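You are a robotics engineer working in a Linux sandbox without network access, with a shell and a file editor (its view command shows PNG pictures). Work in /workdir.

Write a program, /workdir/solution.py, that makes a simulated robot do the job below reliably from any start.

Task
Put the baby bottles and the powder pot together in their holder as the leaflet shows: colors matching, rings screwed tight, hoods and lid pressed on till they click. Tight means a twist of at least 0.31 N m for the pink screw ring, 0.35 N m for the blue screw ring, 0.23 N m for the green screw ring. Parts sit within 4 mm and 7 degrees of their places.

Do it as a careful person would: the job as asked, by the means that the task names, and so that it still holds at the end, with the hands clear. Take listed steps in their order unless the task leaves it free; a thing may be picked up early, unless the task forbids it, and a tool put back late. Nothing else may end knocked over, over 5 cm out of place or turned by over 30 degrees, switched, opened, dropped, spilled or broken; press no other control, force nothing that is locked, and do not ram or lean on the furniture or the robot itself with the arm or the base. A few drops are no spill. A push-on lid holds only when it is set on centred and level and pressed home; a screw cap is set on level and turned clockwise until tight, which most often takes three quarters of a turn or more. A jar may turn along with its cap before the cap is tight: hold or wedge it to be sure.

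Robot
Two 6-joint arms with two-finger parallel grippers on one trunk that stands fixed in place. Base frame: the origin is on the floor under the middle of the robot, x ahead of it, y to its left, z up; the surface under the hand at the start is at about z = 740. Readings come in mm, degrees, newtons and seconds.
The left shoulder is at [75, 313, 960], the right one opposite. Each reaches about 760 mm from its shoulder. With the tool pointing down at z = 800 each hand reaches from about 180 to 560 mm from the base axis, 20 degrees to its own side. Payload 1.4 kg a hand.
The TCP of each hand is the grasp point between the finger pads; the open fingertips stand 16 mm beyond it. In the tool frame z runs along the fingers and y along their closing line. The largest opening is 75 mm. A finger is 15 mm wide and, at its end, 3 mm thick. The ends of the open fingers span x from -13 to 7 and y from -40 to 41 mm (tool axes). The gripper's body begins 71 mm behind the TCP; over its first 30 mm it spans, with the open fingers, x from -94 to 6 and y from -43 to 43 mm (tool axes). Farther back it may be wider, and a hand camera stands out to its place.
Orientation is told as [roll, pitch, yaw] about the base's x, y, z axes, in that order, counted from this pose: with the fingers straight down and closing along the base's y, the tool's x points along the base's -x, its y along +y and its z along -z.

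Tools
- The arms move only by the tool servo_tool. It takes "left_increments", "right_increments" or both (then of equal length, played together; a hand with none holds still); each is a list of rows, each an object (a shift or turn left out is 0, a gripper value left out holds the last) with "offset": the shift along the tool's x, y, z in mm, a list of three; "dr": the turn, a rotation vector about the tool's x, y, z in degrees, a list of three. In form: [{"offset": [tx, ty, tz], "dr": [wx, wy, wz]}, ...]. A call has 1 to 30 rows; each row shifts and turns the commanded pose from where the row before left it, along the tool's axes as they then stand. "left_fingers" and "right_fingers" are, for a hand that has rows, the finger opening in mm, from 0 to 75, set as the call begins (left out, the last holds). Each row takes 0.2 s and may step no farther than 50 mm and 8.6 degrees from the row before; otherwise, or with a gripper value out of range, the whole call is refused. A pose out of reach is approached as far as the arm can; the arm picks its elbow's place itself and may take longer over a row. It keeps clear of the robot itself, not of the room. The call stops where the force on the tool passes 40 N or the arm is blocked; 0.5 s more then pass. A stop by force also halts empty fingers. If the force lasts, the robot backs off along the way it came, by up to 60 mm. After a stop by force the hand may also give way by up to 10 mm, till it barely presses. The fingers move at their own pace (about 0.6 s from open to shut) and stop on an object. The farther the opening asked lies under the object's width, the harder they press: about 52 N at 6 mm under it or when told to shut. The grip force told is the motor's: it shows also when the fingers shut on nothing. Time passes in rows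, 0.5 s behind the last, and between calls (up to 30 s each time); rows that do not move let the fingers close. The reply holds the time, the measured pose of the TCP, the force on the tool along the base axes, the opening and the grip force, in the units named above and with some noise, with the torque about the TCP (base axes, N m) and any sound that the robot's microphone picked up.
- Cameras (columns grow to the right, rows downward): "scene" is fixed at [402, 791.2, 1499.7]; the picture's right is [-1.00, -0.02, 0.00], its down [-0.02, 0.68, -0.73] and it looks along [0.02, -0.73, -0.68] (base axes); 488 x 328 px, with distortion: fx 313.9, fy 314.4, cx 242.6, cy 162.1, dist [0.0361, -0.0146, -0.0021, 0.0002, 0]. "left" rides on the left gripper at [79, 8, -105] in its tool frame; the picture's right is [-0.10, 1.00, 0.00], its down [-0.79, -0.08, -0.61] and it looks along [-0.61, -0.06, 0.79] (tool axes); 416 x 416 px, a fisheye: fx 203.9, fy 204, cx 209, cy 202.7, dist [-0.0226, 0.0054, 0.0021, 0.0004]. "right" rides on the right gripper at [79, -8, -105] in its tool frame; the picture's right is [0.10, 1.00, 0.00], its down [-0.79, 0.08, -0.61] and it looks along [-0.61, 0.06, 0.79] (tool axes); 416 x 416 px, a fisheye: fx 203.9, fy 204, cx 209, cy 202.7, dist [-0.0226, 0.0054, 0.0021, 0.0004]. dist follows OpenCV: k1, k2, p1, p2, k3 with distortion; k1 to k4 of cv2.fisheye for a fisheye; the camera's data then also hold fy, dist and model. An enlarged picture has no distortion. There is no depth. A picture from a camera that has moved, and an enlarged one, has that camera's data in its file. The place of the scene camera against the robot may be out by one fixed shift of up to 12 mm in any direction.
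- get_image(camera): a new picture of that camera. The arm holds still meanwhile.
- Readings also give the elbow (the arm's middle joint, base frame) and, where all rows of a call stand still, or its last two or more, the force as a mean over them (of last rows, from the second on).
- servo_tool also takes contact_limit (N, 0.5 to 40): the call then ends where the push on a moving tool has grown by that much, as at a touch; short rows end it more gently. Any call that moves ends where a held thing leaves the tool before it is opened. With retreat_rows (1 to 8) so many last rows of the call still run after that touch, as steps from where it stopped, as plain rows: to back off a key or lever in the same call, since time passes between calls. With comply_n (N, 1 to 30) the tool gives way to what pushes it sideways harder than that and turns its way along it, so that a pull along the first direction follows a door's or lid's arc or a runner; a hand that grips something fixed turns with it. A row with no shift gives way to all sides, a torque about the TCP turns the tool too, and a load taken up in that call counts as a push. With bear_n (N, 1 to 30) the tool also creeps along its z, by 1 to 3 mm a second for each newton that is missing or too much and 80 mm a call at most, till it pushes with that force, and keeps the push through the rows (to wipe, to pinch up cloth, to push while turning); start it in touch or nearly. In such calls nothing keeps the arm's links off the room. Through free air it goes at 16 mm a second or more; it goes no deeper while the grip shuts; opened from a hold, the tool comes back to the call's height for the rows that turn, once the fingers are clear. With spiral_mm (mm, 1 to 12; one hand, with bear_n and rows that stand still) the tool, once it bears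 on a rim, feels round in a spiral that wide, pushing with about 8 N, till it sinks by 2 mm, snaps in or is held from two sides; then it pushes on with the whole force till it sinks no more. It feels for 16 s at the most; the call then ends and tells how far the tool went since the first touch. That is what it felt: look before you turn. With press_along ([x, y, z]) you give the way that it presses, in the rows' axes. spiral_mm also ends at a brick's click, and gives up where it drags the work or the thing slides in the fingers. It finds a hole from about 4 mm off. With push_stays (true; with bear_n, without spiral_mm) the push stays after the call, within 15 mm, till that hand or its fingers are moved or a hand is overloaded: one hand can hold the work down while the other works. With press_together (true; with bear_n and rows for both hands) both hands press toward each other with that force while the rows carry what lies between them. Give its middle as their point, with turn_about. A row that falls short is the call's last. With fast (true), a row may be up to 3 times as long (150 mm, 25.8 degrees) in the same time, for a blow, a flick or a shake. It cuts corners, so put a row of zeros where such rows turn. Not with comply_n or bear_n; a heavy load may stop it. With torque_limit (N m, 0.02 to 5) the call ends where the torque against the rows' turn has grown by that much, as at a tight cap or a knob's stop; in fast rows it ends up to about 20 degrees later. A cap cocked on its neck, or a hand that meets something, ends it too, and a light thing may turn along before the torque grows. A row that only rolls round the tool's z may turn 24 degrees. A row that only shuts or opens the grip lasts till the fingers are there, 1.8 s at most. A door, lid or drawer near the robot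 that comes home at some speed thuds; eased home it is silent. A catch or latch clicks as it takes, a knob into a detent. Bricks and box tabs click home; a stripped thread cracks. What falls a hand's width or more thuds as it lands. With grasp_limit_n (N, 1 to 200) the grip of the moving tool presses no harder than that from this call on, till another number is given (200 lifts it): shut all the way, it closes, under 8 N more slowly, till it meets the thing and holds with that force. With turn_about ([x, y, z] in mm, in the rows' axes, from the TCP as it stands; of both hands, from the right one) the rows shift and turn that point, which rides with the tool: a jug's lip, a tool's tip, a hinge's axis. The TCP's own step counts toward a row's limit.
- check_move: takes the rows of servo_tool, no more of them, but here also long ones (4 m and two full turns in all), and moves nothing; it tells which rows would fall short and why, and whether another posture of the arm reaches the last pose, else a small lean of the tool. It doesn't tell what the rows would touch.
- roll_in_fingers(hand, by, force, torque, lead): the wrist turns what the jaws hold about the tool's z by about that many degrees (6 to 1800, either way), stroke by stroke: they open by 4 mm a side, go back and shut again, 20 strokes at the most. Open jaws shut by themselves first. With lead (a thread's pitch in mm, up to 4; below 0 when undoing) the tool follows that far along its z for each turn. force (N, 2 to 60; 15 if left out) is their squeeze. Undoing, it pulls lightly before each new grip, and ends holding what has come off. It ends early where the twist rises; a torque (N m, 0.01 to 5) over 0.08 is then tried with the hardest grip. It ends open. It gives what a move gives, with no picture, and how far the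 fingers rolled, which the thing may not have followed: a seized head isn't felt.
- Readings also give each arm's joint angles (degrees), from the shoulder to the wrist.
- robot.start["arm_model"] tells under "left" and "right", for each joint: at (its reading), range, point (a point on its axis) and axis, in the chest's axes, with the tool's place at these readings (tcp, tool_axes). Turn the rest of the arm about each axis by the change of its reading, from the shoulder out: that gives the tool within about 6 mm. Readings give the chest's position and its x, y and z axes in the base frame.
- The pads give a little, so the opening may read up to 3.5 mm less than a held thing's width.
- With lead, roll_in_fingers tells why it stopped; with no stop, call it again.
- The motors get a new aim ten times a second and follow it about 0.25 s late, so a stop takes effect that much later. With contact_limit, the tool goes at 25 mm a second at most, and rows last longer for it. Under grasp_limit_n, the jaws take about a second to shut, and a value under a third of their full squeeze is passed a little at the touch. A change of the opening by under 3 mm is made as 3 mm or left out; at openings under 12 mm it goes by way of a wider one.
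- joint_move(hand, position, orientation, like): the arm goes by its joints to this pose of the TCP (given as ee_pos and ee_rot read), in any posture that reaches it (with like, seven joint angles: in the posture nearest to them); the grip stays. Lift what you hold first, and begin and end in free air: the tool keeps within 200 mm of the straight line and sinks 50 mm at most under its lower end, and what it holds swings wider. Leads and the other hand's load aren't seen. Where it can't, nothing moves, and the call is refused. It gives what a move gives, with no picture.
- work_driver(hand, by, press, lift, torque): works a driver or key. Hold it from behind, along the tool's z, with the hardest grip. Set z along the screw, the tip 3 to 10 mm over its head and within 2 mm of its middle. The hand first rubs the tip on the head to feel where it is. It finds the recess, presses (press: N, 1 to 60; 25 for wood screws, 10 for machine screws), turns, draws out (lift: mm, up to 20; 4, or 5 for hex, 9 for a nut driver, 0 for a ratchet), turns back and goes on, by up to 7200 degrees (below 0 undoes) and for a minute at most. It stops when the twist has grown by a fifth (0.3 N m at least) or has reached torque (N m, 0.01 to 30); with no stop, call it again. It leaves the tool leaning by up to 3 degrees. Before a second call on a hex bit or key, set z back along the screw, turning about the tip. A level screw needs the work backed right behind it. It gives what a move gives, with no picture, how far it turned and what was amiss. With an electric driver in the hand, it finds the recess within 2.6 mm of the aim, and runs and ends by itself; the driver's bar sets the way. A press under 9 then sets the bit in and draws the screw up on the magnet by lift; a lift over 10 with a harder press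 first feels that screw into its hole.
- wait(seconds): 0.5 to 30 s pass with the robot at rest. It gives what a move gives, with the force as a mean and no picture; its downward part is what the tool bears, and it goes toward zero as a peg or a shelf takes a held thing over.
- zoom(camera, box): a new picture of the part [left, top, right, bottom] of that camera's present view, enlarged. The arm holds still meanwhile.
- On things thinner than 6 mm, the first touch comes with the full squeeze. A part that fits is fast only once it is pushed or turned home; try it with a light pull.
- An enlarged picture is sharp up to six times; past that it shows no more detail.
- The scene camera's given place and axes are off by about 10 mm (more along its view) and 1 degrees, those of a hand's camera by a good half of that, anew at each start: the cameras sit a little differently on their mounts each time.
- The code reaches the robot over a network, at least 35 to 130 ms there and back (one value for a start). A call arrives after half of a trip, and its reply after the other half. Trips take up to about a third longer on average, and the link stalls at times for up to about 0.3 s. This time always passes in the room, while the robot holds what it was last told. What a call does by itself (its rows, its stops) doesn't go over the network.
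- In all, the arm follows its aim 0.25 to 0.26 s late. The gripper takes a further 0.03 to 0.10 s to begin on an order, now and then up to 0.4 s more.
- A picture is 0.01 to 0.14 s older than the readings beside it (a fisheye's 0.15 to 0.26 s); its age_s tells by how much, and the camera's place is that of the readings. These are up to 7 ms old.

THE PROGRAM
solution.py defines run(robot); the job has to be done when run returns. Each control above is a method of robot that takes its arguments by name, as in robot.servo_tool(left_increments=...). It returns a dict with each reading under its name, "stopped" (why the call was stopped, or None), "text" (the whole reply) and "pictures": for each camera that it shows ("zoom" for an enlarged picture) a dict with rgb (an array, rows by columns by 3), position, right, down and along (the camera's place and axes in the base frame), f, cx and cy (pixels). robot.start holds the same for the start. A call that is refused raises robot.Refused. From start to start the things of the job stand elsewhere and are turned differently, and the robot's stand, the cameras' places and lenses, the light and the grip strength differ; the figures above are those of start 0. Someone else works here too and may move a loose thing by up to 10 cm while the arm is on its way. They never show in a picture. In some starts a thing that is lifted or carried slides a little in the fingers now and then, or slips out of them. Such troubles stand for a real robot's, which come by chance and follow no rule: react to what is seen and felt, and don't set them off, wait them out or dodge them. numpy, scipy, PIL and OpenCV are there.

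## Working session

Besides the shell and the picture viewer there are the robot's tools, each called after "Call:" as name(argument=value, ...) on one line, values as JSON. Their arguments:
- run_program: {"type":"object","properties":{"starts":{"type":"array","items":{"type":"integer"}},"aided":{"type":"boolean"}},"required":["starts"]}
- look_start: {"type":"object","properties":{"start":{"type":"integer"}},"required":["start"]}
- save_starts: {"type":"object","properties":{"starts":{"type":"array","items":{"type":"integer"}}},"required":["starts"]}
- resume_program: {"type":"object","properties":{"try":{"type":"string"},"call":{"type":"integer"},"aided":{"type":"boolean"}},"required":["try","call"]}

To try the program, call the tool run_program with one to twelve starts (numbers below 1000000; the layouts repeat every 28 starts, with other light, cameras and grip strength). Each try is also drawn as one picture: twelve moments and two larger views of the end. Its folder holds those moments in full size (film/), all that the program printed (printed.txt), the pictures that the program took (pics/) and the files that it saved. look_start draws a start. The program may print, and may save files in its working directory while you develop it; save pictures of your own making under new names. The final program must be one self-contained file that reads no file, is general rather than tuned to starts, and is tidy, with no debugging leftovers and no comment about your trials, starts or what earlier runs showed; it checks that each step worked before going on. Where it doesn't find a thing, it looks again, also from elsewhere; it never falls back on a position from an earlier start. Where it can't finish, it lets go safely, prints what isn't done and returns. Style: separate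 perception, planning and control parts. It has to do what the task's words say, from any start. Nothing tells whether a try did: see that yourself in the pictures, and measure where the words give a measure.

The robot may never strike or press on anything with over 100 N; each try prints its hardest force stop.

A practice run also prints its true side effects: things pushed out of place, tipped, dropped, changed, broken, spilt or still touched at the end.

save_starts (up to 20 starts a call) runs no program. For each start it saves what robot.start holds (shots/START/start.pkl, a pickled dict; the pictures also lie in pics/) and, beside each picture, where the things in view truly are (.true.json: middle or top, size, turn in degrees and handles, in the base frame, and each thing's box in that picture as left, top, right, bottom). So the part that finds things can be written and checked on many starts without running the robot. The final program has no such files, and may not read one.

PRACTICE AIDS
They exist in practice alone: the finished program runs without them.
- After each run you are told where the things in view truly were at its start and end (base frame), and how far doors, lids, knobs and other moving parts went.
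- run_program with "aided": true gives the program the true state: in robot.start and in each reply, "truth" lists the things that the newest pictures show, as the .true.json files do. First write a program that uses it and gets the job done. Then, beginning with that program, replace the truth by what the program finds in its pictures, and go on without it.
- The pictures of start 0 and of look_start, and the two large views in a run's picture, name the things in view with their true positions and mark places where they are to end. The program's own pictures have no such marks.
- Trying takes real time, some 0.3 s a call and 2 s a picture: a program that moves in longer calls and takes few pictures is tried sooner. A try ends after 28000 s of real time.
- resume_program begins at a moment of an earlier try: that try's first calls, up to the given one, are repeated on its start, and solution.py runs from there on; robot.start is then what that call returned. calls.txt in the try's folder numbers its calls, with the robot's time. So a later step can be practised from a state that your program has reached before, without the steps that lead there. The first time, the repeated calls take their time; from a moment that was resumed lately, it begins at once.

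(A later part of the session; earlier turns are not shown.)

View /workdir/view/a.png

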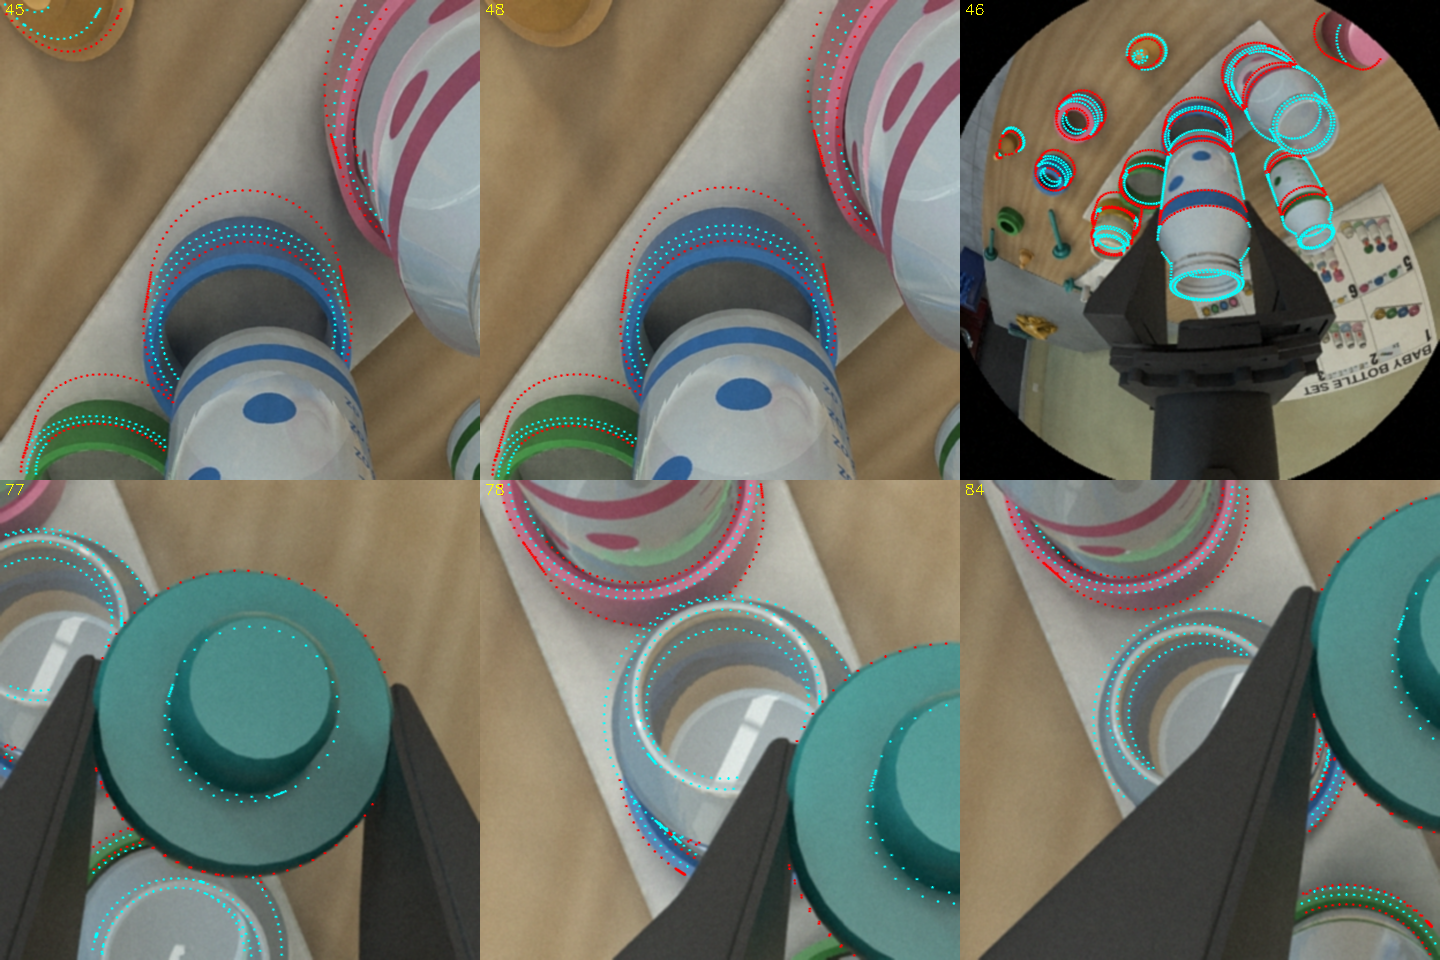

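```bash
cd /workdir; F='s/ +/ /g; s/\[ /[/g; s/ \]/]/g'; grep -E "take . Carry.*vent|judge.*vent|fit_tilted.*vent|lower_on ->|MISHAP|grasp_limit_n=22" runs/032_start2/log.txt | sed -E "$F" | cut -c1-190 | head -12; echo;  grep -E "take . Carry.*vent|judge.*vent|fit_tilted.*vent|lower_on ->|MISHAP|grasp_limit_n=22" runs/032_start8/log.txt | sed -E "$F" | cut -c1-190 | sed -n '8,60p' | uniq -f2
```

```text
 188.7 #114 lower_on -> 1.75 
 212.2 #134 lower_on -> 1.26 
 239.4 #156 lower_on -> 1.63 
 270.4 #178 lower_on -> 1.66 
 273.9 #182 take R Carry(right teal vent@[421.9 -193.3 757.5]/84 lean -19 -> seat [311. 68. 863.] lean 65 cost 3.8)
 297.7 #188 ~ judge pic58 Sight 0.74 teal vent@[421.7 -191.7 757.9]/88 d[-0.2 1.5 0.4] [vent tube [385.0, -177.0, 752.0] yaw 57.0 tilt 81 z[724.0, 780.0]]
 304.2 #191 . r 6 grasp_limit_n=22 right_fingers=0 T[422.9 -192.2 766.6] yaw -31 lean -24 F [-1.6, -0.12, 0.52] M [0.0, -0.08, -0.01] w 33.2 
 312.3 #195 ~ fit_tilted pic60 teal vent@[305.8 68.7 975.8]/2 d[-1.5 -0.8 0.6] score 0.72 [vent tube [305.0, 68.0, 938.0] yaw 115.0 tilt 6 z[887.0, 990.0]]
 317.7 #199 ~ fit_tilted pic62 teal vent@[311.3 71.8 877.2]/0 d[-0.6 -0.7 -0.1] score 0.33 [vent tube [310.0, 70.0, 841.0] yaw 115.0 tilt 4 z[790.0, 893.0]]
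 317.7 #199 ~ fit_tilted pic62 teal vent@[311.2 71.7 877.1]/0 d[-0.7 -0.7 -0.1] score 0.33 [vent tube [310.0, 70.0, 841.0] yaw 115.0 tilt 4 z[790.0, 893.0]]
 317.7 #199 ~ fit_tilted pic62 teal vent@[305.9 67.7 877.4]/13 d[-5.6 -4.5 0.3] score 0.29 [vent tube [310.0, 70.0, 841.0] yaw 115.0 tilt 4 z[790.0, 893.0]]
 317.7 #199 ~ fit_tilted pic62 teal vent@[319.2 78.3 879.2]/13 d[6.8 5.5 2.] score 0.29 [vent tube [310.0, 70.0, 841.0] yaw 115.0 tilt 4 z[790.0, 893.0]]

 394.5 #206 lower_on -> -0.12 
 398.1 #210 take R Carry(right teal vent@[370.5 -393.5 757.4]/81 lean -8 -> seat [403. -10. 863.] lean 72 cost 4.1)
 415.7 #214 ~ judge pic62 Sight 0.71 teal vent@[372.4 -391.4 755.4]/82 d[2. 2.2 -2.] [vent tube [356.0, -355.0, 752.0] yaw 36.0 tilt 81 z[723.0, 781.0]]
 421.2 #216 . r 6 grasp_limit_n=22 right_fingers=0 T[371.7 -394.8 763.1] yaw -53 lean -9 F [-0.26, -0.39, 0.95] M [-0.02, -0.01, -0.02] w 33.2 
 429.4 #220 ~ fit_tilted pic64 teal vent@[403.3 -14.6 970.2]/3 d[2.7 0.1 -0.1] score 0.70 [vent tube [403.0, -18.0, 929.0] yaw 92.0 tilt 0 z[879.0, 979.0]]
 435.8 #224 ~ fit_tilted pic66 teal vent@[406. -2.5 877.]/1 d[0.7 0.1 0.2] score 0.27 [vent tube [405.0, -7.0, 841.0] yaw 97.0 tilt 3 z[790.0, 892.0]]
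 435.8 #224 ~ fit_tilted pic66 teal vent@[406.4 -2.4 877.2]/1 d[1.2 0.2 0.4] score 0.27 [vent tube [405.0, -7.0, 841.0] yaw 97.0 tilt 3 z[790.0, 892.0]]
 435.8 #224 ~ fit_tilted pic66 teal vent@[408.1 -2.3 879.]/6 d[2.7 0.3 1.6] score 0.28 [vent tube [405.0, -7.0, 841.0] yaw 97.0 tilt 3 z[790.0, 892.0]]
 435.8 #224 ~ fit_tilted pic66 teal vent@[404.8 -2.7 880.4]/15 d[-0.2 -0.1 4.2] score 0.18 [vent tube [405.0, -7.0, 841.0] yaw 97.0 tilt 3 z[790.0, 892.0]]
 435.8 #224 ~ fit_tilted pic66 teal vent@[404.8 -2.7 879.3]/26 d[-0.6 -0.1 1.2] score 0.25 [vent tube [405.0, -7.0, 841.0] yaw 97.0 tilt 3 z[790.0, 892.0]]
 435.8 #224 ~ fit_tilted pic66 teal vent@[404.1 -2.7 880.7]/18 d[-0.4 -0.1 5.] score 0.18 [vent tube [405.0, -7.0, 841.0] yaw 97.0 tilt 3 z[790.0, 892.0]]
 435.8 #224 lower_on -> 0.91 
 439.2 #227 ~ fit_tilted pic67 teal vent@[406.6 -4.4 864.5]/1 d[1. -0.1 1.5] score 0.67 [vent tube [407.0, -9.0, 825.0] yaw 99.0 tilt 0 z[775.0, 875.0]]
 439.2 #227 take R Carry(right teal vent@[226. -548.6 757.5]/84 lean -34 -> seat [409. -170. 863.] lean 50 cost 2.9)
 446.4 #231 ~ judge pic69 Sight 0.58 teal vent@[222.1 -549.8 759.2]/89 d[-4. -1.2 1.7] [vent tube [230.0, -509.0, 752.0] yaw 8.0 tilt 81 z[720.0, 784.0]]
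 451.4 #233 . r 6 grasp_limit_n=22 right_fingers=0 T[222.9 -555.8 766.7] yaw -87 lean -39 F [-0.52, 1.45, 1.16] M [-0.04, 0.0, 0.02] w 33.2 
 459.1 #237 ~ fit_tilted pic71 teal vent@[409.7 -170.8 973.5]/4 d[0.5 -0.3 -0.8] score 0.62 [vent tube [418.0, -171.0, 936.0] yaw 101.0 tilt 7 z[883.0, 988.0]]
 465.4 #241 ~ fit_tilted pic73 teal vent@[411.5 -173.2 876.4]/2 d[0.8 -0.1 0.1] score 0.27 [vent tube [423.0, -178.0, 844.0] yaw 104.0 tilt 20 z[788.0, 899.0]]
 465.4 #241 ~ fit_tilted pic73 teal vent@[419.9 -175.6 874.8]/5 d[9.2 -2.5 -1.5] score 0.27 [vent tube [423.0, -178.0, 844.0] yaw 104.0 tilt 20 z[788.0, 899.0]]
 465.4 #241 ~ fit_tilted pic73 teal vent@[414.5 -173.9 876.3]/8 d[3.5 -0.7 -0.5] score 0.29 [vent tube [423.0, -178.0, 844.0] yaw 104.0 tilt 20 z[788.0, 899.0]]
 465.4 #241 ~ fit_tilted pic73 teal vent@[422.6 -175.7 873.8]/12 d[12.3 -2.7 -2.2] score 0.25 [vent tube [423.0, -178.0, 844.0] yaw 104.0 tilt 20 z[788.0, 899.0]]
 465.4 #241 ~ fit_tilted pic73 teal vent@[420.1 -175.6 877.4]/33 d[8.8 -2.3 0.1] score 0.26 [vent tube [423.0, -178.0, 844.0] yaw 104.0 tilt 20 z[788.0, 899.0]]
 465.4 #241 ~ fit_tilted pic73 teal vent@[406.4 -171.8 877.3]/25 d[-3.4 1. 1.6] score 0.21 [vent tube [423.0, -178.0, 844.0] yaw 104.0 tilt 20 z[788.0, 899.0]]
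 465.4 #241 lower_on -> 1.11 
 468.9 #244 ~ fit_tilted pic74 teal vent@[404.2 -172.1 864.5]/5 d[-6.3 -1.1 1.5] score 0.09 [green baby bottle [412.0, -169.0, 804.0] yaw -165.0 tilt 0 z[748.0, 860.0]]
 468.9 #244 ~ fit_tilted pic74 teal vent@[410.4 -201.1 862.9]/22 d[-0.1 2.8 0.3] score 0.15 [green baby bottle [412.0, -169.0, 804.0] yaw -165.0 tilt 0 z[748.0, 860.0]]
 468.9 #244 ~ fit_tilted pic74 teal vent@[439.5 -185.7 862.1]/24 d[0.5 1.7 -0.5] score 0.00 [green baby bottle [412.0, -169.0, 804.0] yaw -165.0 tilt 0 z[748.0, 860.0]]
 468.9 #244 ~ fit_tilted pic74 teal vent@[439.8 -154.8 862.2]/23 d[0.8 -0.3 -0.4] score 0.00 [green baby bottle [412.0, -169.0, 804.0] yaw -165.0 tilt 0 z[748.0, 860.0]]
 468.9 #244 ~ fit_tilted pic74 teal vent@[408.4 -137. 864.7]/21 d[-2.1 0.9 2.1] score 0.00 [green baby bottle [412.0, -169.0, 804.0] yaw -165.0 tilt 0 z[748.0, 860.0]]
 468.9 #244 ~ fit_tilted pic74 teal vent@[382.4 -154.9 862.9]/36 d[0.4 -0.4 0.3] score 0.00 [green baby bottle [412.0, -169.0, 804.0] yaw -165.0 tilt 0 z[748.0, 860.0]]
 468.9 #244 ~ fit_tilted pic74 teal vent@[387. -186.8 866.7]/24 d[5.1 0.6 4.1] score 0.12 [green baby bottle [412.0, -169.0, 804.0] yaw -165.0 tilt 0 z[748.0, 860.0]]
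 468.9 #244 MISHAP it does not sit right
 513.5 #277 take R Carry(right teal vent@[423.2 -521.6 757.3]/81 lean 33 -> seat [404. -171. 863.] lean -48 cost 3.8)
 532.5 #281 ~ judge pic96 Sight 0.89 teal vent@[429.3 -525. 758.1]/87 d[-1.3 0.5 0.7] [vent tube [469.0, -521.0, 756.0] yaw -96.0 tilt 87 z[733.0, 778.0]]
 537.6 #283 . r 6 grasp_limit_n=22 right_fingers=0 T[423. -523.7 764.] yaw -14 lean 39 F [-0.21, 0.28, 1.28] M [0.06, 0.0, 0.0] w 33.2 
 544.9 #287 ~ fit_tilted pic98 teal vent@[404.3 -138.6 1009.3]/2 d[-0.3 3.1 -2.7] score 0.72 [vent tube [413.0, -138.0, 972.0] yaw -166.0 tilt 1 z[922.0, 1023.0]]
 550.9 #291 ~ fit_tilted pic100 teal vent@[401.9 -168.4 877.]/4 d[0.1 -0.2 -0.2] score 0.68 [vent tube [406.0, -169.0, 843.0] yaw -166.0 tilt 3 z[792.0, 894.0]]
 550.9 #291 lower_on -> 2.05 
 554.3 #294 ~ fit_tilted pic101 teal vent@[404.8 -171.7 863.1]/7 d[1.3 -1.6 0.1] score 0.96 [vent tube [411.0, -170.0, 825.0] yaw -165.0 tilt 0 z[775.0, 875.0]]
 554.3 #294 take R Carry(right teal vent@[529.7 -237.3 757.5]/82 lean 6 -> seat [401. -91. 863.] lean 88 cost 6.3)
 571.8 #298 ~ judge pic103 Sight 0.52 teal vent@[527.6 -238.4 757.2]/82 d[-2.1 -1.1 -0.2] [vent tube [498.0, -217.0, 752.0] yaw 68.0 tilt 81 z[719.0, 784.0]]
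 576.7 #300 . r 6 grasp_limit_n=22 right_fingers=0 T[525.5 -238.8 763.] yaw -28 lean 6 F [-1.03, 0.15, 0.59] M [0.03, 0.0, 0.01] w 33.2 
 583.4 #304 ~ fit_tilted pic105 teal vent@[404.4 -93. 970.7]/9 d[1.8 -0.5 1.4] score 0.66 [vent tube [404.0, -95.0, 932.0] yaw 103.0 tilt 2 z[881.0, 983.0]]
 583.4 #305 MISHAP its place can't be reached
 600.8 #310 take R Carry(right teal vent@[529.7 -238.5 757.5]/82 lean 6 -> seat [401. -91. 863.] lean 88 cost 6.3)
 616.6 #314 ~ judge pic108 Sight 0.75 teal vent@[524.6 -237.3 756.6]/86 d[0.7 0.1 -0.9] [vent tube [495.0, -215.0, 752.0] yaw 66.0 tilt 81 z[719.0, 784.0]]
 622.0 #316 . r 6 grasp_limit_n=22 right_fingers=0 T[525.2 -237.4 763.6] yaw -32 lean 2 F [-0.17, 0.1, 1.79] M [-0.03, 0.03, 0.01] w 33.2 
 628.9 #320 ~ fit_tilted pic110 teal vent@[402.9 -92.3 973.5]/6 d[1. -0.3 0.9] score 0.65 [vent tube [405.0, -97.0, 935.0] yaw 105.0 tilt 5 z[883.0, 987.0]]
 628.9 #321 MISHAP its place can't be reached
 646.7 #326 take R Carry(right teal vent@[527. -235.1 757.5]/86 lean -3 -> seat [401. -91. 863.] lean 82 cost 6.3)
```

```bash
cd /workdir && wc -l src/*.py exp/*.py && cat dev/build.sh && cat src/j_job.py
```

```text
   205 src/a_geometry.py
   243 src/b_models.py
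   287 src/c_vision.py
    93 src/d_calibration.py
   208 src/e_search.py
   119 src/f_room.py
   133 src/g_closeup.py
   453 src/h_plan.py
   201 src/i_control.py
   533 src/j_job.py
   106 exp/common.py
    34 exp/e1.py
    15 exp/e2.py
    20 exp/e3.py
    36 exp/e4.py
    20 exp/e5.py
    24 exp/e6.py
    15 exp/fr.py
    23 exp/p1.py
    53 exp/p2.py
    36 exp/p3.py
    10 exp/p4.py
   121 exp/z_log.py
    25 exp/zz.py
  3013 total
#!/bin/bash
# usage: build.sh [extra files]
cd /workdir; cat src/[a-y]_*.py "$@" > solution.py; python3 -c "import ast;ast.parse(open('solution.py').read())" && wc -l solution.py


# =============================================================================
# The job
# =============================================================================

# Where a hand looks from in a survey: its bearing and reach from the arm's base, its height, lean and roll.
SURVEY = ((0, 260, 1000, 8, 0), (20, 250, 1000, 8, 70), (35, 300, 1015, 14, 0), (22, 470, 1025, 24, -70),
          (15, 470, 1025, 24, 80), (0, 460, 1025, 20, 0), (-15, 470, 1025, 24, -80), (-22, 470, 1025, 24, 70),
          (-35, 300, 1015, 14, 0), (-20, 250, 1000, 8, -70))
FINGER_REGION = [95, 115, 325, 345]
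TIGHT = {"pink": 0.31, "blue": 0.35, "green": 0.23}
TORQUE_MARGIN = 0.2   # for the joints' friction, which shows in the reading
PUSH_ON = ("hood", "lid")
SOFT = ("teat", "hood")
ATTEMPTS = 5
MOST_STEPS = 110


def survey_joints(hand, bearing, reach, height, lean, roll):
    position = flat(arm_base(hand)) + reach * direction(bearing) + height * Z
    return inverse_kinematics(hand, pose(position, tool_rotation(bearing, lean) @ about(2, roll)))


def parking_pose(hand):
    return pose([230.0, 470.0 * SIDE[hand], 1000.0], tool_rotation(35.0 * SIDE[hand], 0.0))


def attempt(action, *arguments):
    try:
        action(*arguments)
    except Mishap as mishap:
        print(f"{action.__name__.replace('_', ' ')}: {mishap}")


class Job:
    """Takes the leaflet's steps one by one, and looks at or feels the outcome of each.

    fast holds the rings that are tight and the hoods and lid that have clicked. unsure is set when things
    may lie elsewhere than is known; doubted are parts that may no longer be on their stacks.
    """

    def __init__(self, robot):
        self.body = Body(robot)
        self.arms = self.body.arms
        self.parts, self.doubted, self.fast = [], [], set()
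        self.planner = self.hold = None
        self.failures, self.hops = Counter(), Counter()
        self.surveys, self.unsure, self.holder_set = 0, False, False

    # ----- Looking -----

    def fit_cameras(self):
        """Finds how the cameras sit on the hands, from pictures of the fingers."""
        self.body.move({hand: [survey_joints(hand, *SURVEY[0])] for hand in SIDE})
        shots = {hand: [] for hand in SIDE}
        for opening in (WIDEST, 24.0):
            self.body.play(dict.fromkeys(SIDE, 3 * [pose()]), left_fingers=opening, right_fingers=opening)
            for hand, arm in self.arms.items():
                shots[hand].append((arm.enlarged(FINGER_REGION), arm.opening))
        for hand, arm in self.arms.items():
            arm.model.mount = fit_mount(arm.model.mount, shots[hand])

    def survey(self):
        """Wide pictures of the whole table, from other places each time."""
        pictures, swing, way = [], 5.0 * (self.surveys % 3 - 3 * (self.surveys % 3 == 2)), (-1) ** self.surveys
        self.surveys += 1
        for bearing, reach, height, lean, roll in SURVEY:
            routes = {hand: [survey_joints(hand, bearing + swing, reach, height, lean, way * roll)] for hand in SIDE}
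            if self.body.move(routes, left_fingers=4, right_fingers=4):
                raise Mishap("an arm was stopped while looking round")
            pictures += [arm.picture() for arm in self.arms.values()]
        return pictures

    def take_stock(self):
        pictures = [Picture(self.body.reply["pictures"][hand], arm) for hand, arm in self.arms.items()]
        self.fit_cameras()
        for picture in pictures:
            picture.locate()
        while lacking(self.parts) and self.surveys < 2 or not self.parts and self.surveys < 4:
            pictures += self.survey()
            found = take_stock(pictures)
            self.parts[:] = found if any(part.kind == "well" for part in found) else []
        if not self.parts:
            raise Mishap("the holder was not found")
        for part in self.parts:
            part.pose = grounded(part)
        models = {hand: arm.model for hand, arm in self.arms.items()}
        self.planner = Planner(models, Room(pictures, self.parts), self.parts)

    def look_round(self):
        """Looks over the whole table again for parts that have moved or fallen."""
        for arm in self.arms.values():
            self.park(arm)
        pictures = self.survey()
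        for picture in pictures:
            review(picture, self.parts, [])
        for part in [p for p in self.parts if p.loose]:
            if len(cross_check(pictures, [part], self.planner.others(part))) < 2:
                self.parts.remove(part)
        known = [part for part in self.parts if part not in self.doubted]
        for part in seek(pictures, lacking(known), known, True):
            if any(length(flat(p.centre - part.centre)) < 20 for p in self.doubted):
                continue
            if (part.kind, part.colour) not in lacking(self.parts):
                self.parts.remove(next(p for p in self.doubted if p.name == part.name and p in self.parts))
            self.parts.append(part.at(grounded(part)))
        self.unsure, self.doubted = False, []

    def glance(self, arm):
        """Follows what has moved within the hand's view; tells how far the holder has."""
        carried = self.carried()
        before = np.array([well.foot for well in self.planner.wells])
        review(arm.picture(), self.parts, carried)
        moved = length(np.array([well.foot for well in self.planner.wells]) - before).max()
        self.holder_set &= moved < 30
        return moved

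    def carried(self):
        """The parts in the hand, with their poses brought up to date."""
        if self.hold is None:
            return []
        load = self.planner.moving_with(self.hold.part)
        shift_all(load, self.arms[self.hold.hand].tool @ self.hold.inside @ inverse(self.hold.part.pose))
        return load

    def look_at(self, arm, part):
        """The part as it is seen from close by."""
        sighting = judge(arm.close_up([part], 16), part, 12.0, self.planner.others(part), 2.0)
        if sighting.score < 0.35:
            self.unsure = True
            raise Mishap("it is not where it was seen before")
        return sighting.part

    def look_at_held(self, arm):
        hold = self.hold
        self.carried()
        found, score = fit_held(arm.close_up([hold.part], 12), hold.part)
        if score > 0.3:
            hold.inside = inverse(arm.tool) @ found.pose

    def look_at_stack(self, arm, stack):
        """Where a stack's foot is, as it is seen from close by; None if it is not seen."""
        self.carried()
        shown = stack[1:] or stack
        picture, others = arm.close_up(shown, 12), self.planner.others(*shown)
        fit = fit_parts(picture, shown, 10.0, (10, 10, 0.3), 0.0, others)
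        top = shown[-1].at(fit.motion @ shown[-1].pose)
        there = top.kind in ("well", "bottle") or overlap(picture, top, others) > 0.3
        return apply(fit.motion, stack[0].foot) if fit.quality > 0.25 and there else None

    def doubt(self, stack):
        self.unsure, self.doubted = True, stack[1:]
        return Mishap(f"the {stack[-1].name} is not where it was seen before")

    # ----- Moving -----

    def park(self, arm):
        if length((arm.tool - parking_pose(arm.hand))[:3, 3]) > 25:
            self.follow(arm, parking_pose(arm.hand), arm.opening)

    def travel(self, arm, tool, opening=None):
        """Takes the tool through the air to a pose, with the other arm out of the way."""
        for other in self.arms.values():
            if other is not arm:
                self.park(other)
        self.follow(arm, tool, opening)

    def follow(self, arm, tool, opening):
        hold = self.hold if self.hold and self.hold.hand == arm.hand else None
        obstacles = self.planner.others(*self.carried()) if hold else self.parts
        upright = hold.inside[:3, 2] if hold and hold.part.axis[2] > 0.9 and hold.part.kind != "vent" else None
        route = self.planner.route(arm.hand, arm.q, arm.model.joints(tool), max(opening or 0, arm.opening), obstacles,
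                                   hold.skin if hold else np.zeros((0, 3)), upright)
        fingers = {} if hold else {arm.hand + "_fingers": float(np.clip(opening, 0, WIDEST))}
        self.check(arm, arm.move(route, 30.0 if hold else 42.0, **fingers))

    def check(self, arm, stopped=None):
        """Makes sure that a move has met nothing and that the hand still holds what it held."""
        if self.hold and self.hold.hand == arm.hand and arm.opening < 0.5 * self.hold.handling.width:
            self.carried()
            self.hold.part.pose = self.hold.origin
            self.hold, self.unsure = None, True
            raise Mishap("it slipped out of the fingers")
        if stopped:
            self.unsure = True
            raise Mishap(f"the {arm.hand} arm was stopped")

    def rise(self, arm, height, **options):
        """Takes the tool straight up or down, as far as the arm reaches."""
        tools = shifted(arm.tool, np.linspace(0, height, 6)[:, None] * Z)
        reached = np.flatnonzero(joint_room(arm.model.joints(tools)) > -1)
        if len(reached) and reached[-1]:
            stopped = arm.line(tools[reached[-1]], **options)
            self.check(arm, None if options else stopped)

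    def release(self, arm, height):
        opening = self.hold.handling.opening
        self.hold = None
        arm.open(opening)
        self.rise(arm, height)

    # ----- Taking and setting down -----

    def take(self, arm, carry):
        """Grips a part and lifts it. Tells False, with nothing touched, if things have moved since the plan."""
        part, handling, height = carry.part, carry.handling, approach_height(carry.part)
        planned = part.frame @ carry.grasp
        self.travel(arm, shifted(planned, height * Z), handling.opening)
        self.glance(arm)
        if length((part.frame @ carry.grasp - planned)[:3, 3]) > 30:
            return False
        seen = self.look_at(arm, part)
        shift_all(self.planner.moving_with(part), grounded(seen) @ inverse(part.pose))
        if not self.planner.still_fits(carry):
            return False
        tool = seen.frame @ carry.grasp
        self.check(arm, arm.line(shifted(tool, 0.7 * height * Z), tool, speed=14.0))
        if length((arm.tool - tool)[:3, 3]) > 7:
            raise Mishap("the hand does not get to it")
        arm.centre(np.zeros(3), tool[:3, 3], 1.8)
        arm.shut(handling.force)
        if abs(arm.opening - handling.width) > (8 if part.kind in SOFT else 4):
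            arm.open(handling.opening)
            self.rise(arm, height)
            raise Mishap("the fingers did not get hold of it")
        inside = inverse(arm.tool) @ seen.frame
        inside = shifted(inside, -(inverse(arm.tool) @ tool)[1, 3] * Y)
        self.hold = Hold(arm.hand, part, handling, inside, inside, part.pose)
        self.rise(arm, height)
        return True

    def lay_down(self, arm, end):
        """Puts what the hand holds on the table."""
        hold = self.hold
        self.check(arm, arm.line(shifted(end, 25 * Z), shifted(end, 2.5 * Z), speed=12.0))
        if hold.handling.force > 24:
            arm.bear(4, 4 * [pose()])
        rest = hold.part.at(arm.tool @ hold.inside)
        rest.pose = shifted(rest.frame, (TABLE - rest.at(rest.frame).skin[:, 2].min()) * Z)
        shift_all(self.carried(), rest.pose @ inverse(hold.part.pose))
        self.release(arm, approach_height(rest))

    def relay(self, arm, goal):
        """Brings what the hand holds to a resting place."""
        for look in (True, False):
            end = self.planner.stance(self.hold, goal, arm.tool)
            if end is None:
                raise Mishap("there is no room to put it down")
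            if look:
                self.travel(arm, shifted(end, 45 * Z))
                self.glance(arm)
                if goal.kind != "well":
                    self.look_at_held(arm)
        self.travel(arm, shifted(end, 40 * Z))
        self.lay_down(arm, end)

    def seat_stance(self, arm, well):
        end = self.planner.stance(self.hold, self.hold.part.seated(well), arm.tool)
        if end is None:
            raise Mishap("its place can't be reached")
        return end

    def sight_seat(self, arm, well):
        """Looks at the held part and at its stack; tells the tool's pose at the seat and the seat's place."""
        hold, stack, tried = self.hold, self.planner.stack(well), []
        for _ in range(4):
            hover = shifted(self.seat_stance(arm, well), hold.handling.lift * Z)
            tried.append(self.planner.viewpoint(hold, hover, stack[-1], tried))
            self.travel(arm, tried[-1])
            if self.glance(arm) > 25:
                continue
            self.look_at_held(arm)
            foot = self.look_at_stack(arm, stack)
            if foot is not None:
                end = shifted(self.seat_stance(arm, well), foot - well.foot)
                return end, apply(end, hold.inside[:3, 3])
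        raise self.doubt(stack)

    def lower_on(self, arm, end, seat):
        """Lowers the held part onto its seat; tells by how much it stays too high."""
        hold, handling = self.hold, self.hold.handling
        gate, foot = shifted(end, handling.gate * Z), hold.inside[:3, 3]
        self.travel(arm, shifted(end, handling.lift * Z))
        if handling.gate:
            self.check(arm, arm.line(gate, speed=10.0))
            arm.centre(foot, seat, 0.8)
        touch = hold.part.kind not in ("vent", "teat")
        arm.line(shifted(end, (1.0 + touch) * Z), speed=6.0 if handling.gate else 16.0, contact_limit=16)
        self.check(arm)
        if touch:
            arm.bear(5, 6 * [pose()])
            if apply(arm.tool, foot)[2] > seat[2] + 4:
                arm.bear(8, 4 * [pose()], spiral_mm=4)
        else:
            self.look_at_held(arm)
        return apply(arm.tool, hold.inside[:3, 3])[2] - seat[2]

    def press(self, arm, heard):
        """Presses down ever harder; tells if there has been a click since that many sounds were heard."""
        for force in (0, 16, 24, 30, 30):
            if force:
                arm.bear(force, 9 * [pose()])
            if any("snap" in sound or "click" in sound for sound in self.body.sounds[heard:]):
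                return True
        return False

    def seat(self, arm, well):
        """Sets what the hand holds in its place, and presses it home if it is a hood or the lid."""
        part, lift, heard = self.hold.part, self.hold.handling.lift, len(self.body.sounds)
        for _ in range(3):
            end, seat = self.sight_seat(arm, well)
            if self.lower_on(arm, end, seat) < 4.5:
                break
            self.rise(arm, lift)
        else:
            raise Mishap("it does not go into its place")
        if part.kind in PUSH_ON and self.press(arm, heard):
            self.fast.add(part)
        part.pose, part.well = part.seated(well).pose, well
        self.release(arm, max(lift, 50.0))
        self.inspect(arm, part, flat(seat) + part.foot[2] * Z)

    def inspect(self, arm, part, seat):
        """Makes sure that a part sits on its seat; one that does not counts as loose again."""
        expected = part.at(pose(seat))
        found, score = fit_seated(arm.close_up([expected], 16), expected, self.planner.others(part))
        miss = (found.centre - expected.centre) / (2.0 if part.kind == "vent" else 1.0)
        askew = angle_between(found.axis, Z) > (16 if part.kind == "vent" else 8)
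        if score > 0.35 and length(flat(miss)) < 6 and miss[2] < 7 and not askew:
            return
        self.fast.discard(part)
        self.hops[part] += 1
        part.pose, part.well = shifted(found.pose, part.foot - seat), None
        self.unsure |= score < 0.35
        raise Mishap("it does not sit right")

    def carry(self, carry):
        arm = self.arms[carry.hand]
        if not self.take(arm, carry):
            self.failures[carry.part.name] += 0.4
        elif carry.goal.well:
            self.seat(arm, carry.goal.well)
        else:
            self.hops[carry.part] += 1
            self.relay(arm, carry.goal)
            self.holder_set |= carry.part.kind == "well"

    # ----- Screwing and pressing -----

    def screw(self, arm, stroke):
        """One stroke: grips the ring and turns it under a push."""
        arm.shut(HANDLING["ring"].force)
        steps, _ = arm.steps(arm.model.joints(stroke[1:]), 47.0)
        self.check(arm, arm.bear(16, 4 * [pose()] + steps))
        arm.open(HANDLING["ring"].opening)

    def twist(self, arm, ring, axis, lean):
        """Leans the bottle till it jams in its well and twists the ring; tells if that took the torque asked for."""
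        arm.shut(59)
        upright = arm.tool
        foot, own_axis = apply(inverse(upright), ring.well.foot), upright[2, :3]
        arm.bear(9, 6 * [pose()])
        stopped = arm.swing(lean * axis @ upright[:3, :3], foot)
        wanted, turned_by, torque = TIGHT[ring.colour] + TORQUE_MARGIN, 0.0, 0.0
        while torque < wanted and turned_by < TWIST and not stopped:
            step = np.clip((wanted - torque) / 0.06, 2.0, 6.0)
            stopped = arm.swing(-step * own_axis, foot)
            turned_by, torque = turned_by + step, arm.torque(own_axis)
        arm.relax()
        spin = turn_vector(upright[:3, :3].T @ arm.tool[:3, :3]) @ own_axis
        arm.line(upright @ turned(pose(), turn(spin * own_axis), foot), speed=10.0)
        arm.open(HANDLING["ring"].opening)
        return torque >= wanted

    def tighten(self, ring):
        hand, stroke, *_ = self.planner.stroke(ring)
        arm, handling = self.arms[hand], HANDLING["ring"]
        self.travel(arm, shifted(stroke[0], handling.lift * Z), handling.opening)
        if self.glance(arm) > 20:
            return
        seen, score = fit_tilted(arm.close_up([ring], 12), ring.at(shifted(ring.pose, 4 * Z)),
                                 self.planner.others(ring), 10.0, (10, 10, 3), 0.0)
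        if score < 0.35:
            raise self.doubt(self.planner.stack(ring.well))
        _, stroke, grip, axis = self.planner.stroke(ring, [hand])
        stroke, grip = (shifted(tool, flat(seen.foot - ring.foot)) for tool in (stroke, grip))
        self.travel(arm, shifted(stroke[0], handling.lift * Z), handling.opening)
        self.check(arm, arm.line(stroke[0], speed=14.0))
        for count in range(int(np.ceil(700 / (10 * len(stroke) - 10)))):
            if count:
                self.check(arm, arm.move(arm.model.joints(stroke[::-1]), 47.0))
            self.screw(arm, stroke)
        self.rise(arm, handling.lift)
        self.travel(arm, shifted(grip, handling.lift * Z), handling.opening)
        for lean in WEDGE + np.array([0, 1, 2, 3]):
            self.check(arm, arm.line(grip, speed=14.0))
            if self.twist(arm, ring, axis, lean):
                self.fast.add(ring)
                break
        self.rise(arm, handling.lift)
        if ring not in self.fast:
            raise Mishap("it does not get tight")

    def press_home(self, part):
        """Presses on the top of a hood or lid that has not clicked yet; if that fails, it is to be set on anew."""
        hand, tool = self.planner.touch(part)
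        arm, heard = self.arms[hand], len(self.body.sounds)
        self.travel(arm, shifted(tool, 40 * Z), 0.0)
        if self.glance(arm) > 20:
            return
        seat = self.look_at_stack(arm, [part.well, part])
        if seat is None:
            raise self.doubt([part.well, part])
        tool = shifted(self.planner.touch(part)[1], flat(seat - part.well.foot))
        self.check(arm, arm.line(shifted(tool, 6 * Z), speed=12.0))
        clicked = self.press(arm, heard)
        self.rise(arm, 40.0)
        if not clicked:
            part.well = None
            raise Mishap("it does not click")
        self.fast.add(part)

    # ----- The steps in their order -----

    def done(self, part):
        return not part.loose and (part in self.fast or part.kind not in PUSH_ON + ("ring",))

    def next_part(self):
        """The first part in the leaflet's order that is not done and whose stack is ready for it."""
        ready = []
        for part in self.parts:
            if self.done(part) or self.failures[part.name] >= ATTEMPTS * KIT.count((part.kind, part.colour)):
                continue
            well = part.well or self.planner.well_for(part)
            below = [p for p in self.planner.stack(well)[1:] if p is not part and self.done(p)]
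            if len(below) == STACKS[well.colour].index(part.kind):
                ready.append(part)
        return min(ready, default=None,
                   key=lambda p: (STEPS.index(p.kind), p.loose, -self.hops[p], strain(p.centre).min()))

    def prepare(self):
        """The carry that has to come before the holder is filled, if there is one."""
        if any(part.well for part in self.parts) or self.failures["holder"] >= ATTEMPTS:
            self.planner.site = self.planner.wells
            return None
        carry = None if self.holder_set else self.planner.holder_carry()
        if carry is None:
            self.holder_set, self.planner.site = True, self.planner.wells
        return carry or self.planner.rescue()

    def step(self):
        """Takes the next step; tells False when there is none left."""
        name = "holder"
        for arm in self.arms.values():
            arm.command = None
        try:
            if self.unsure:
                self.look_round()
            carry = self.prepare()
            if carry is None:
                part = self.next_part()
                if part is None:
                    self.unsure = bool(lacking(self.parts)) and self.surveys < 6
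                    return self.unsure
                name = part.name
                if not part.loose:
                    (self.tighten if part.kind == "ring" else self.press_home)(part)
                    return True
                carry = self.planner.next_carry(part, self.hops[part])
            self.carry(carry)
        except Mishap as mishap:
            print(f"{name}: {mishap}")
            self.failures[name] += 1
            self.let_go()
        return True

    def put_away(self, arm):
        end = self.planner.refuge(self.hold, arm.tool)
        if end is None:
            raise Mishap("there is no room to put it down")
        self.travel(arm, shifted(end, 40 * Z))
        self.lay_down(arm, end)

    def put_aside(self, arm):
        """Takes what the hand holds, as it hangs there, over a free place and lowers it."""
        self.carried()
        for ways in itertools.islice(self.planner.resting_places(self.hold.part), 40):
            tool = shifted(arm.tool, flat(ways[0].centre - self.hold.part.centre)) if ways else None
            if ways and joint_room(arm.model.joints(tool)) > 5:
                self.travel(arm, tool)
                break
        self.put_down_here(arm)

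    def put_down_here(self, arm):
        """Lowers what the hand holds till it touches something."""
        self.rise(arm, TABLE - min(part.skin[:, 2].min() for part in self.carried()), contact_limit=8)
        self.unsure = True
        self.release(arm, 60.0)

    def withdraw(self, arm):
        self.hold = None
        if arm.tool[2, 3] < TABLE + 190:
            if arm.reading("grasp_force") > 2:
                arm.open(min(arm.opening + 14, WIDEST))
            self.rise(arm, 55.0)

    def let_go(self):
        """Puts down whatever a hand holds and takes the hands clear of the parts."""
        for remedy in (self.put_away, self.put_aside, self.put_down_here):
            if self.hold:
                attempt(remedy, self.arms[self.hold.hand])
        for arm in self.arms.values():
            attempt(self.withdraw, arm)

    def assemble(self):
        self.take_stock()
        for _ in range(MOST_STEPS):
            if not self.step():
                break
        for arm in self.arms.values():
            attempt(self.park, arm)

    def report(self):
        undone = [f"{colour} {kind} (not found)" for kind, colour in lacking(self.parts)]
        undone += [part.name for part in self.parts if not self.done(part)]
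        print("Not done: " + ", ".join(undone) if undone else "All parts are in their places, tight and clicked.")


def run(robot):
    job = Job(robot)
    attempt(job.assemble)
    job.report()
```

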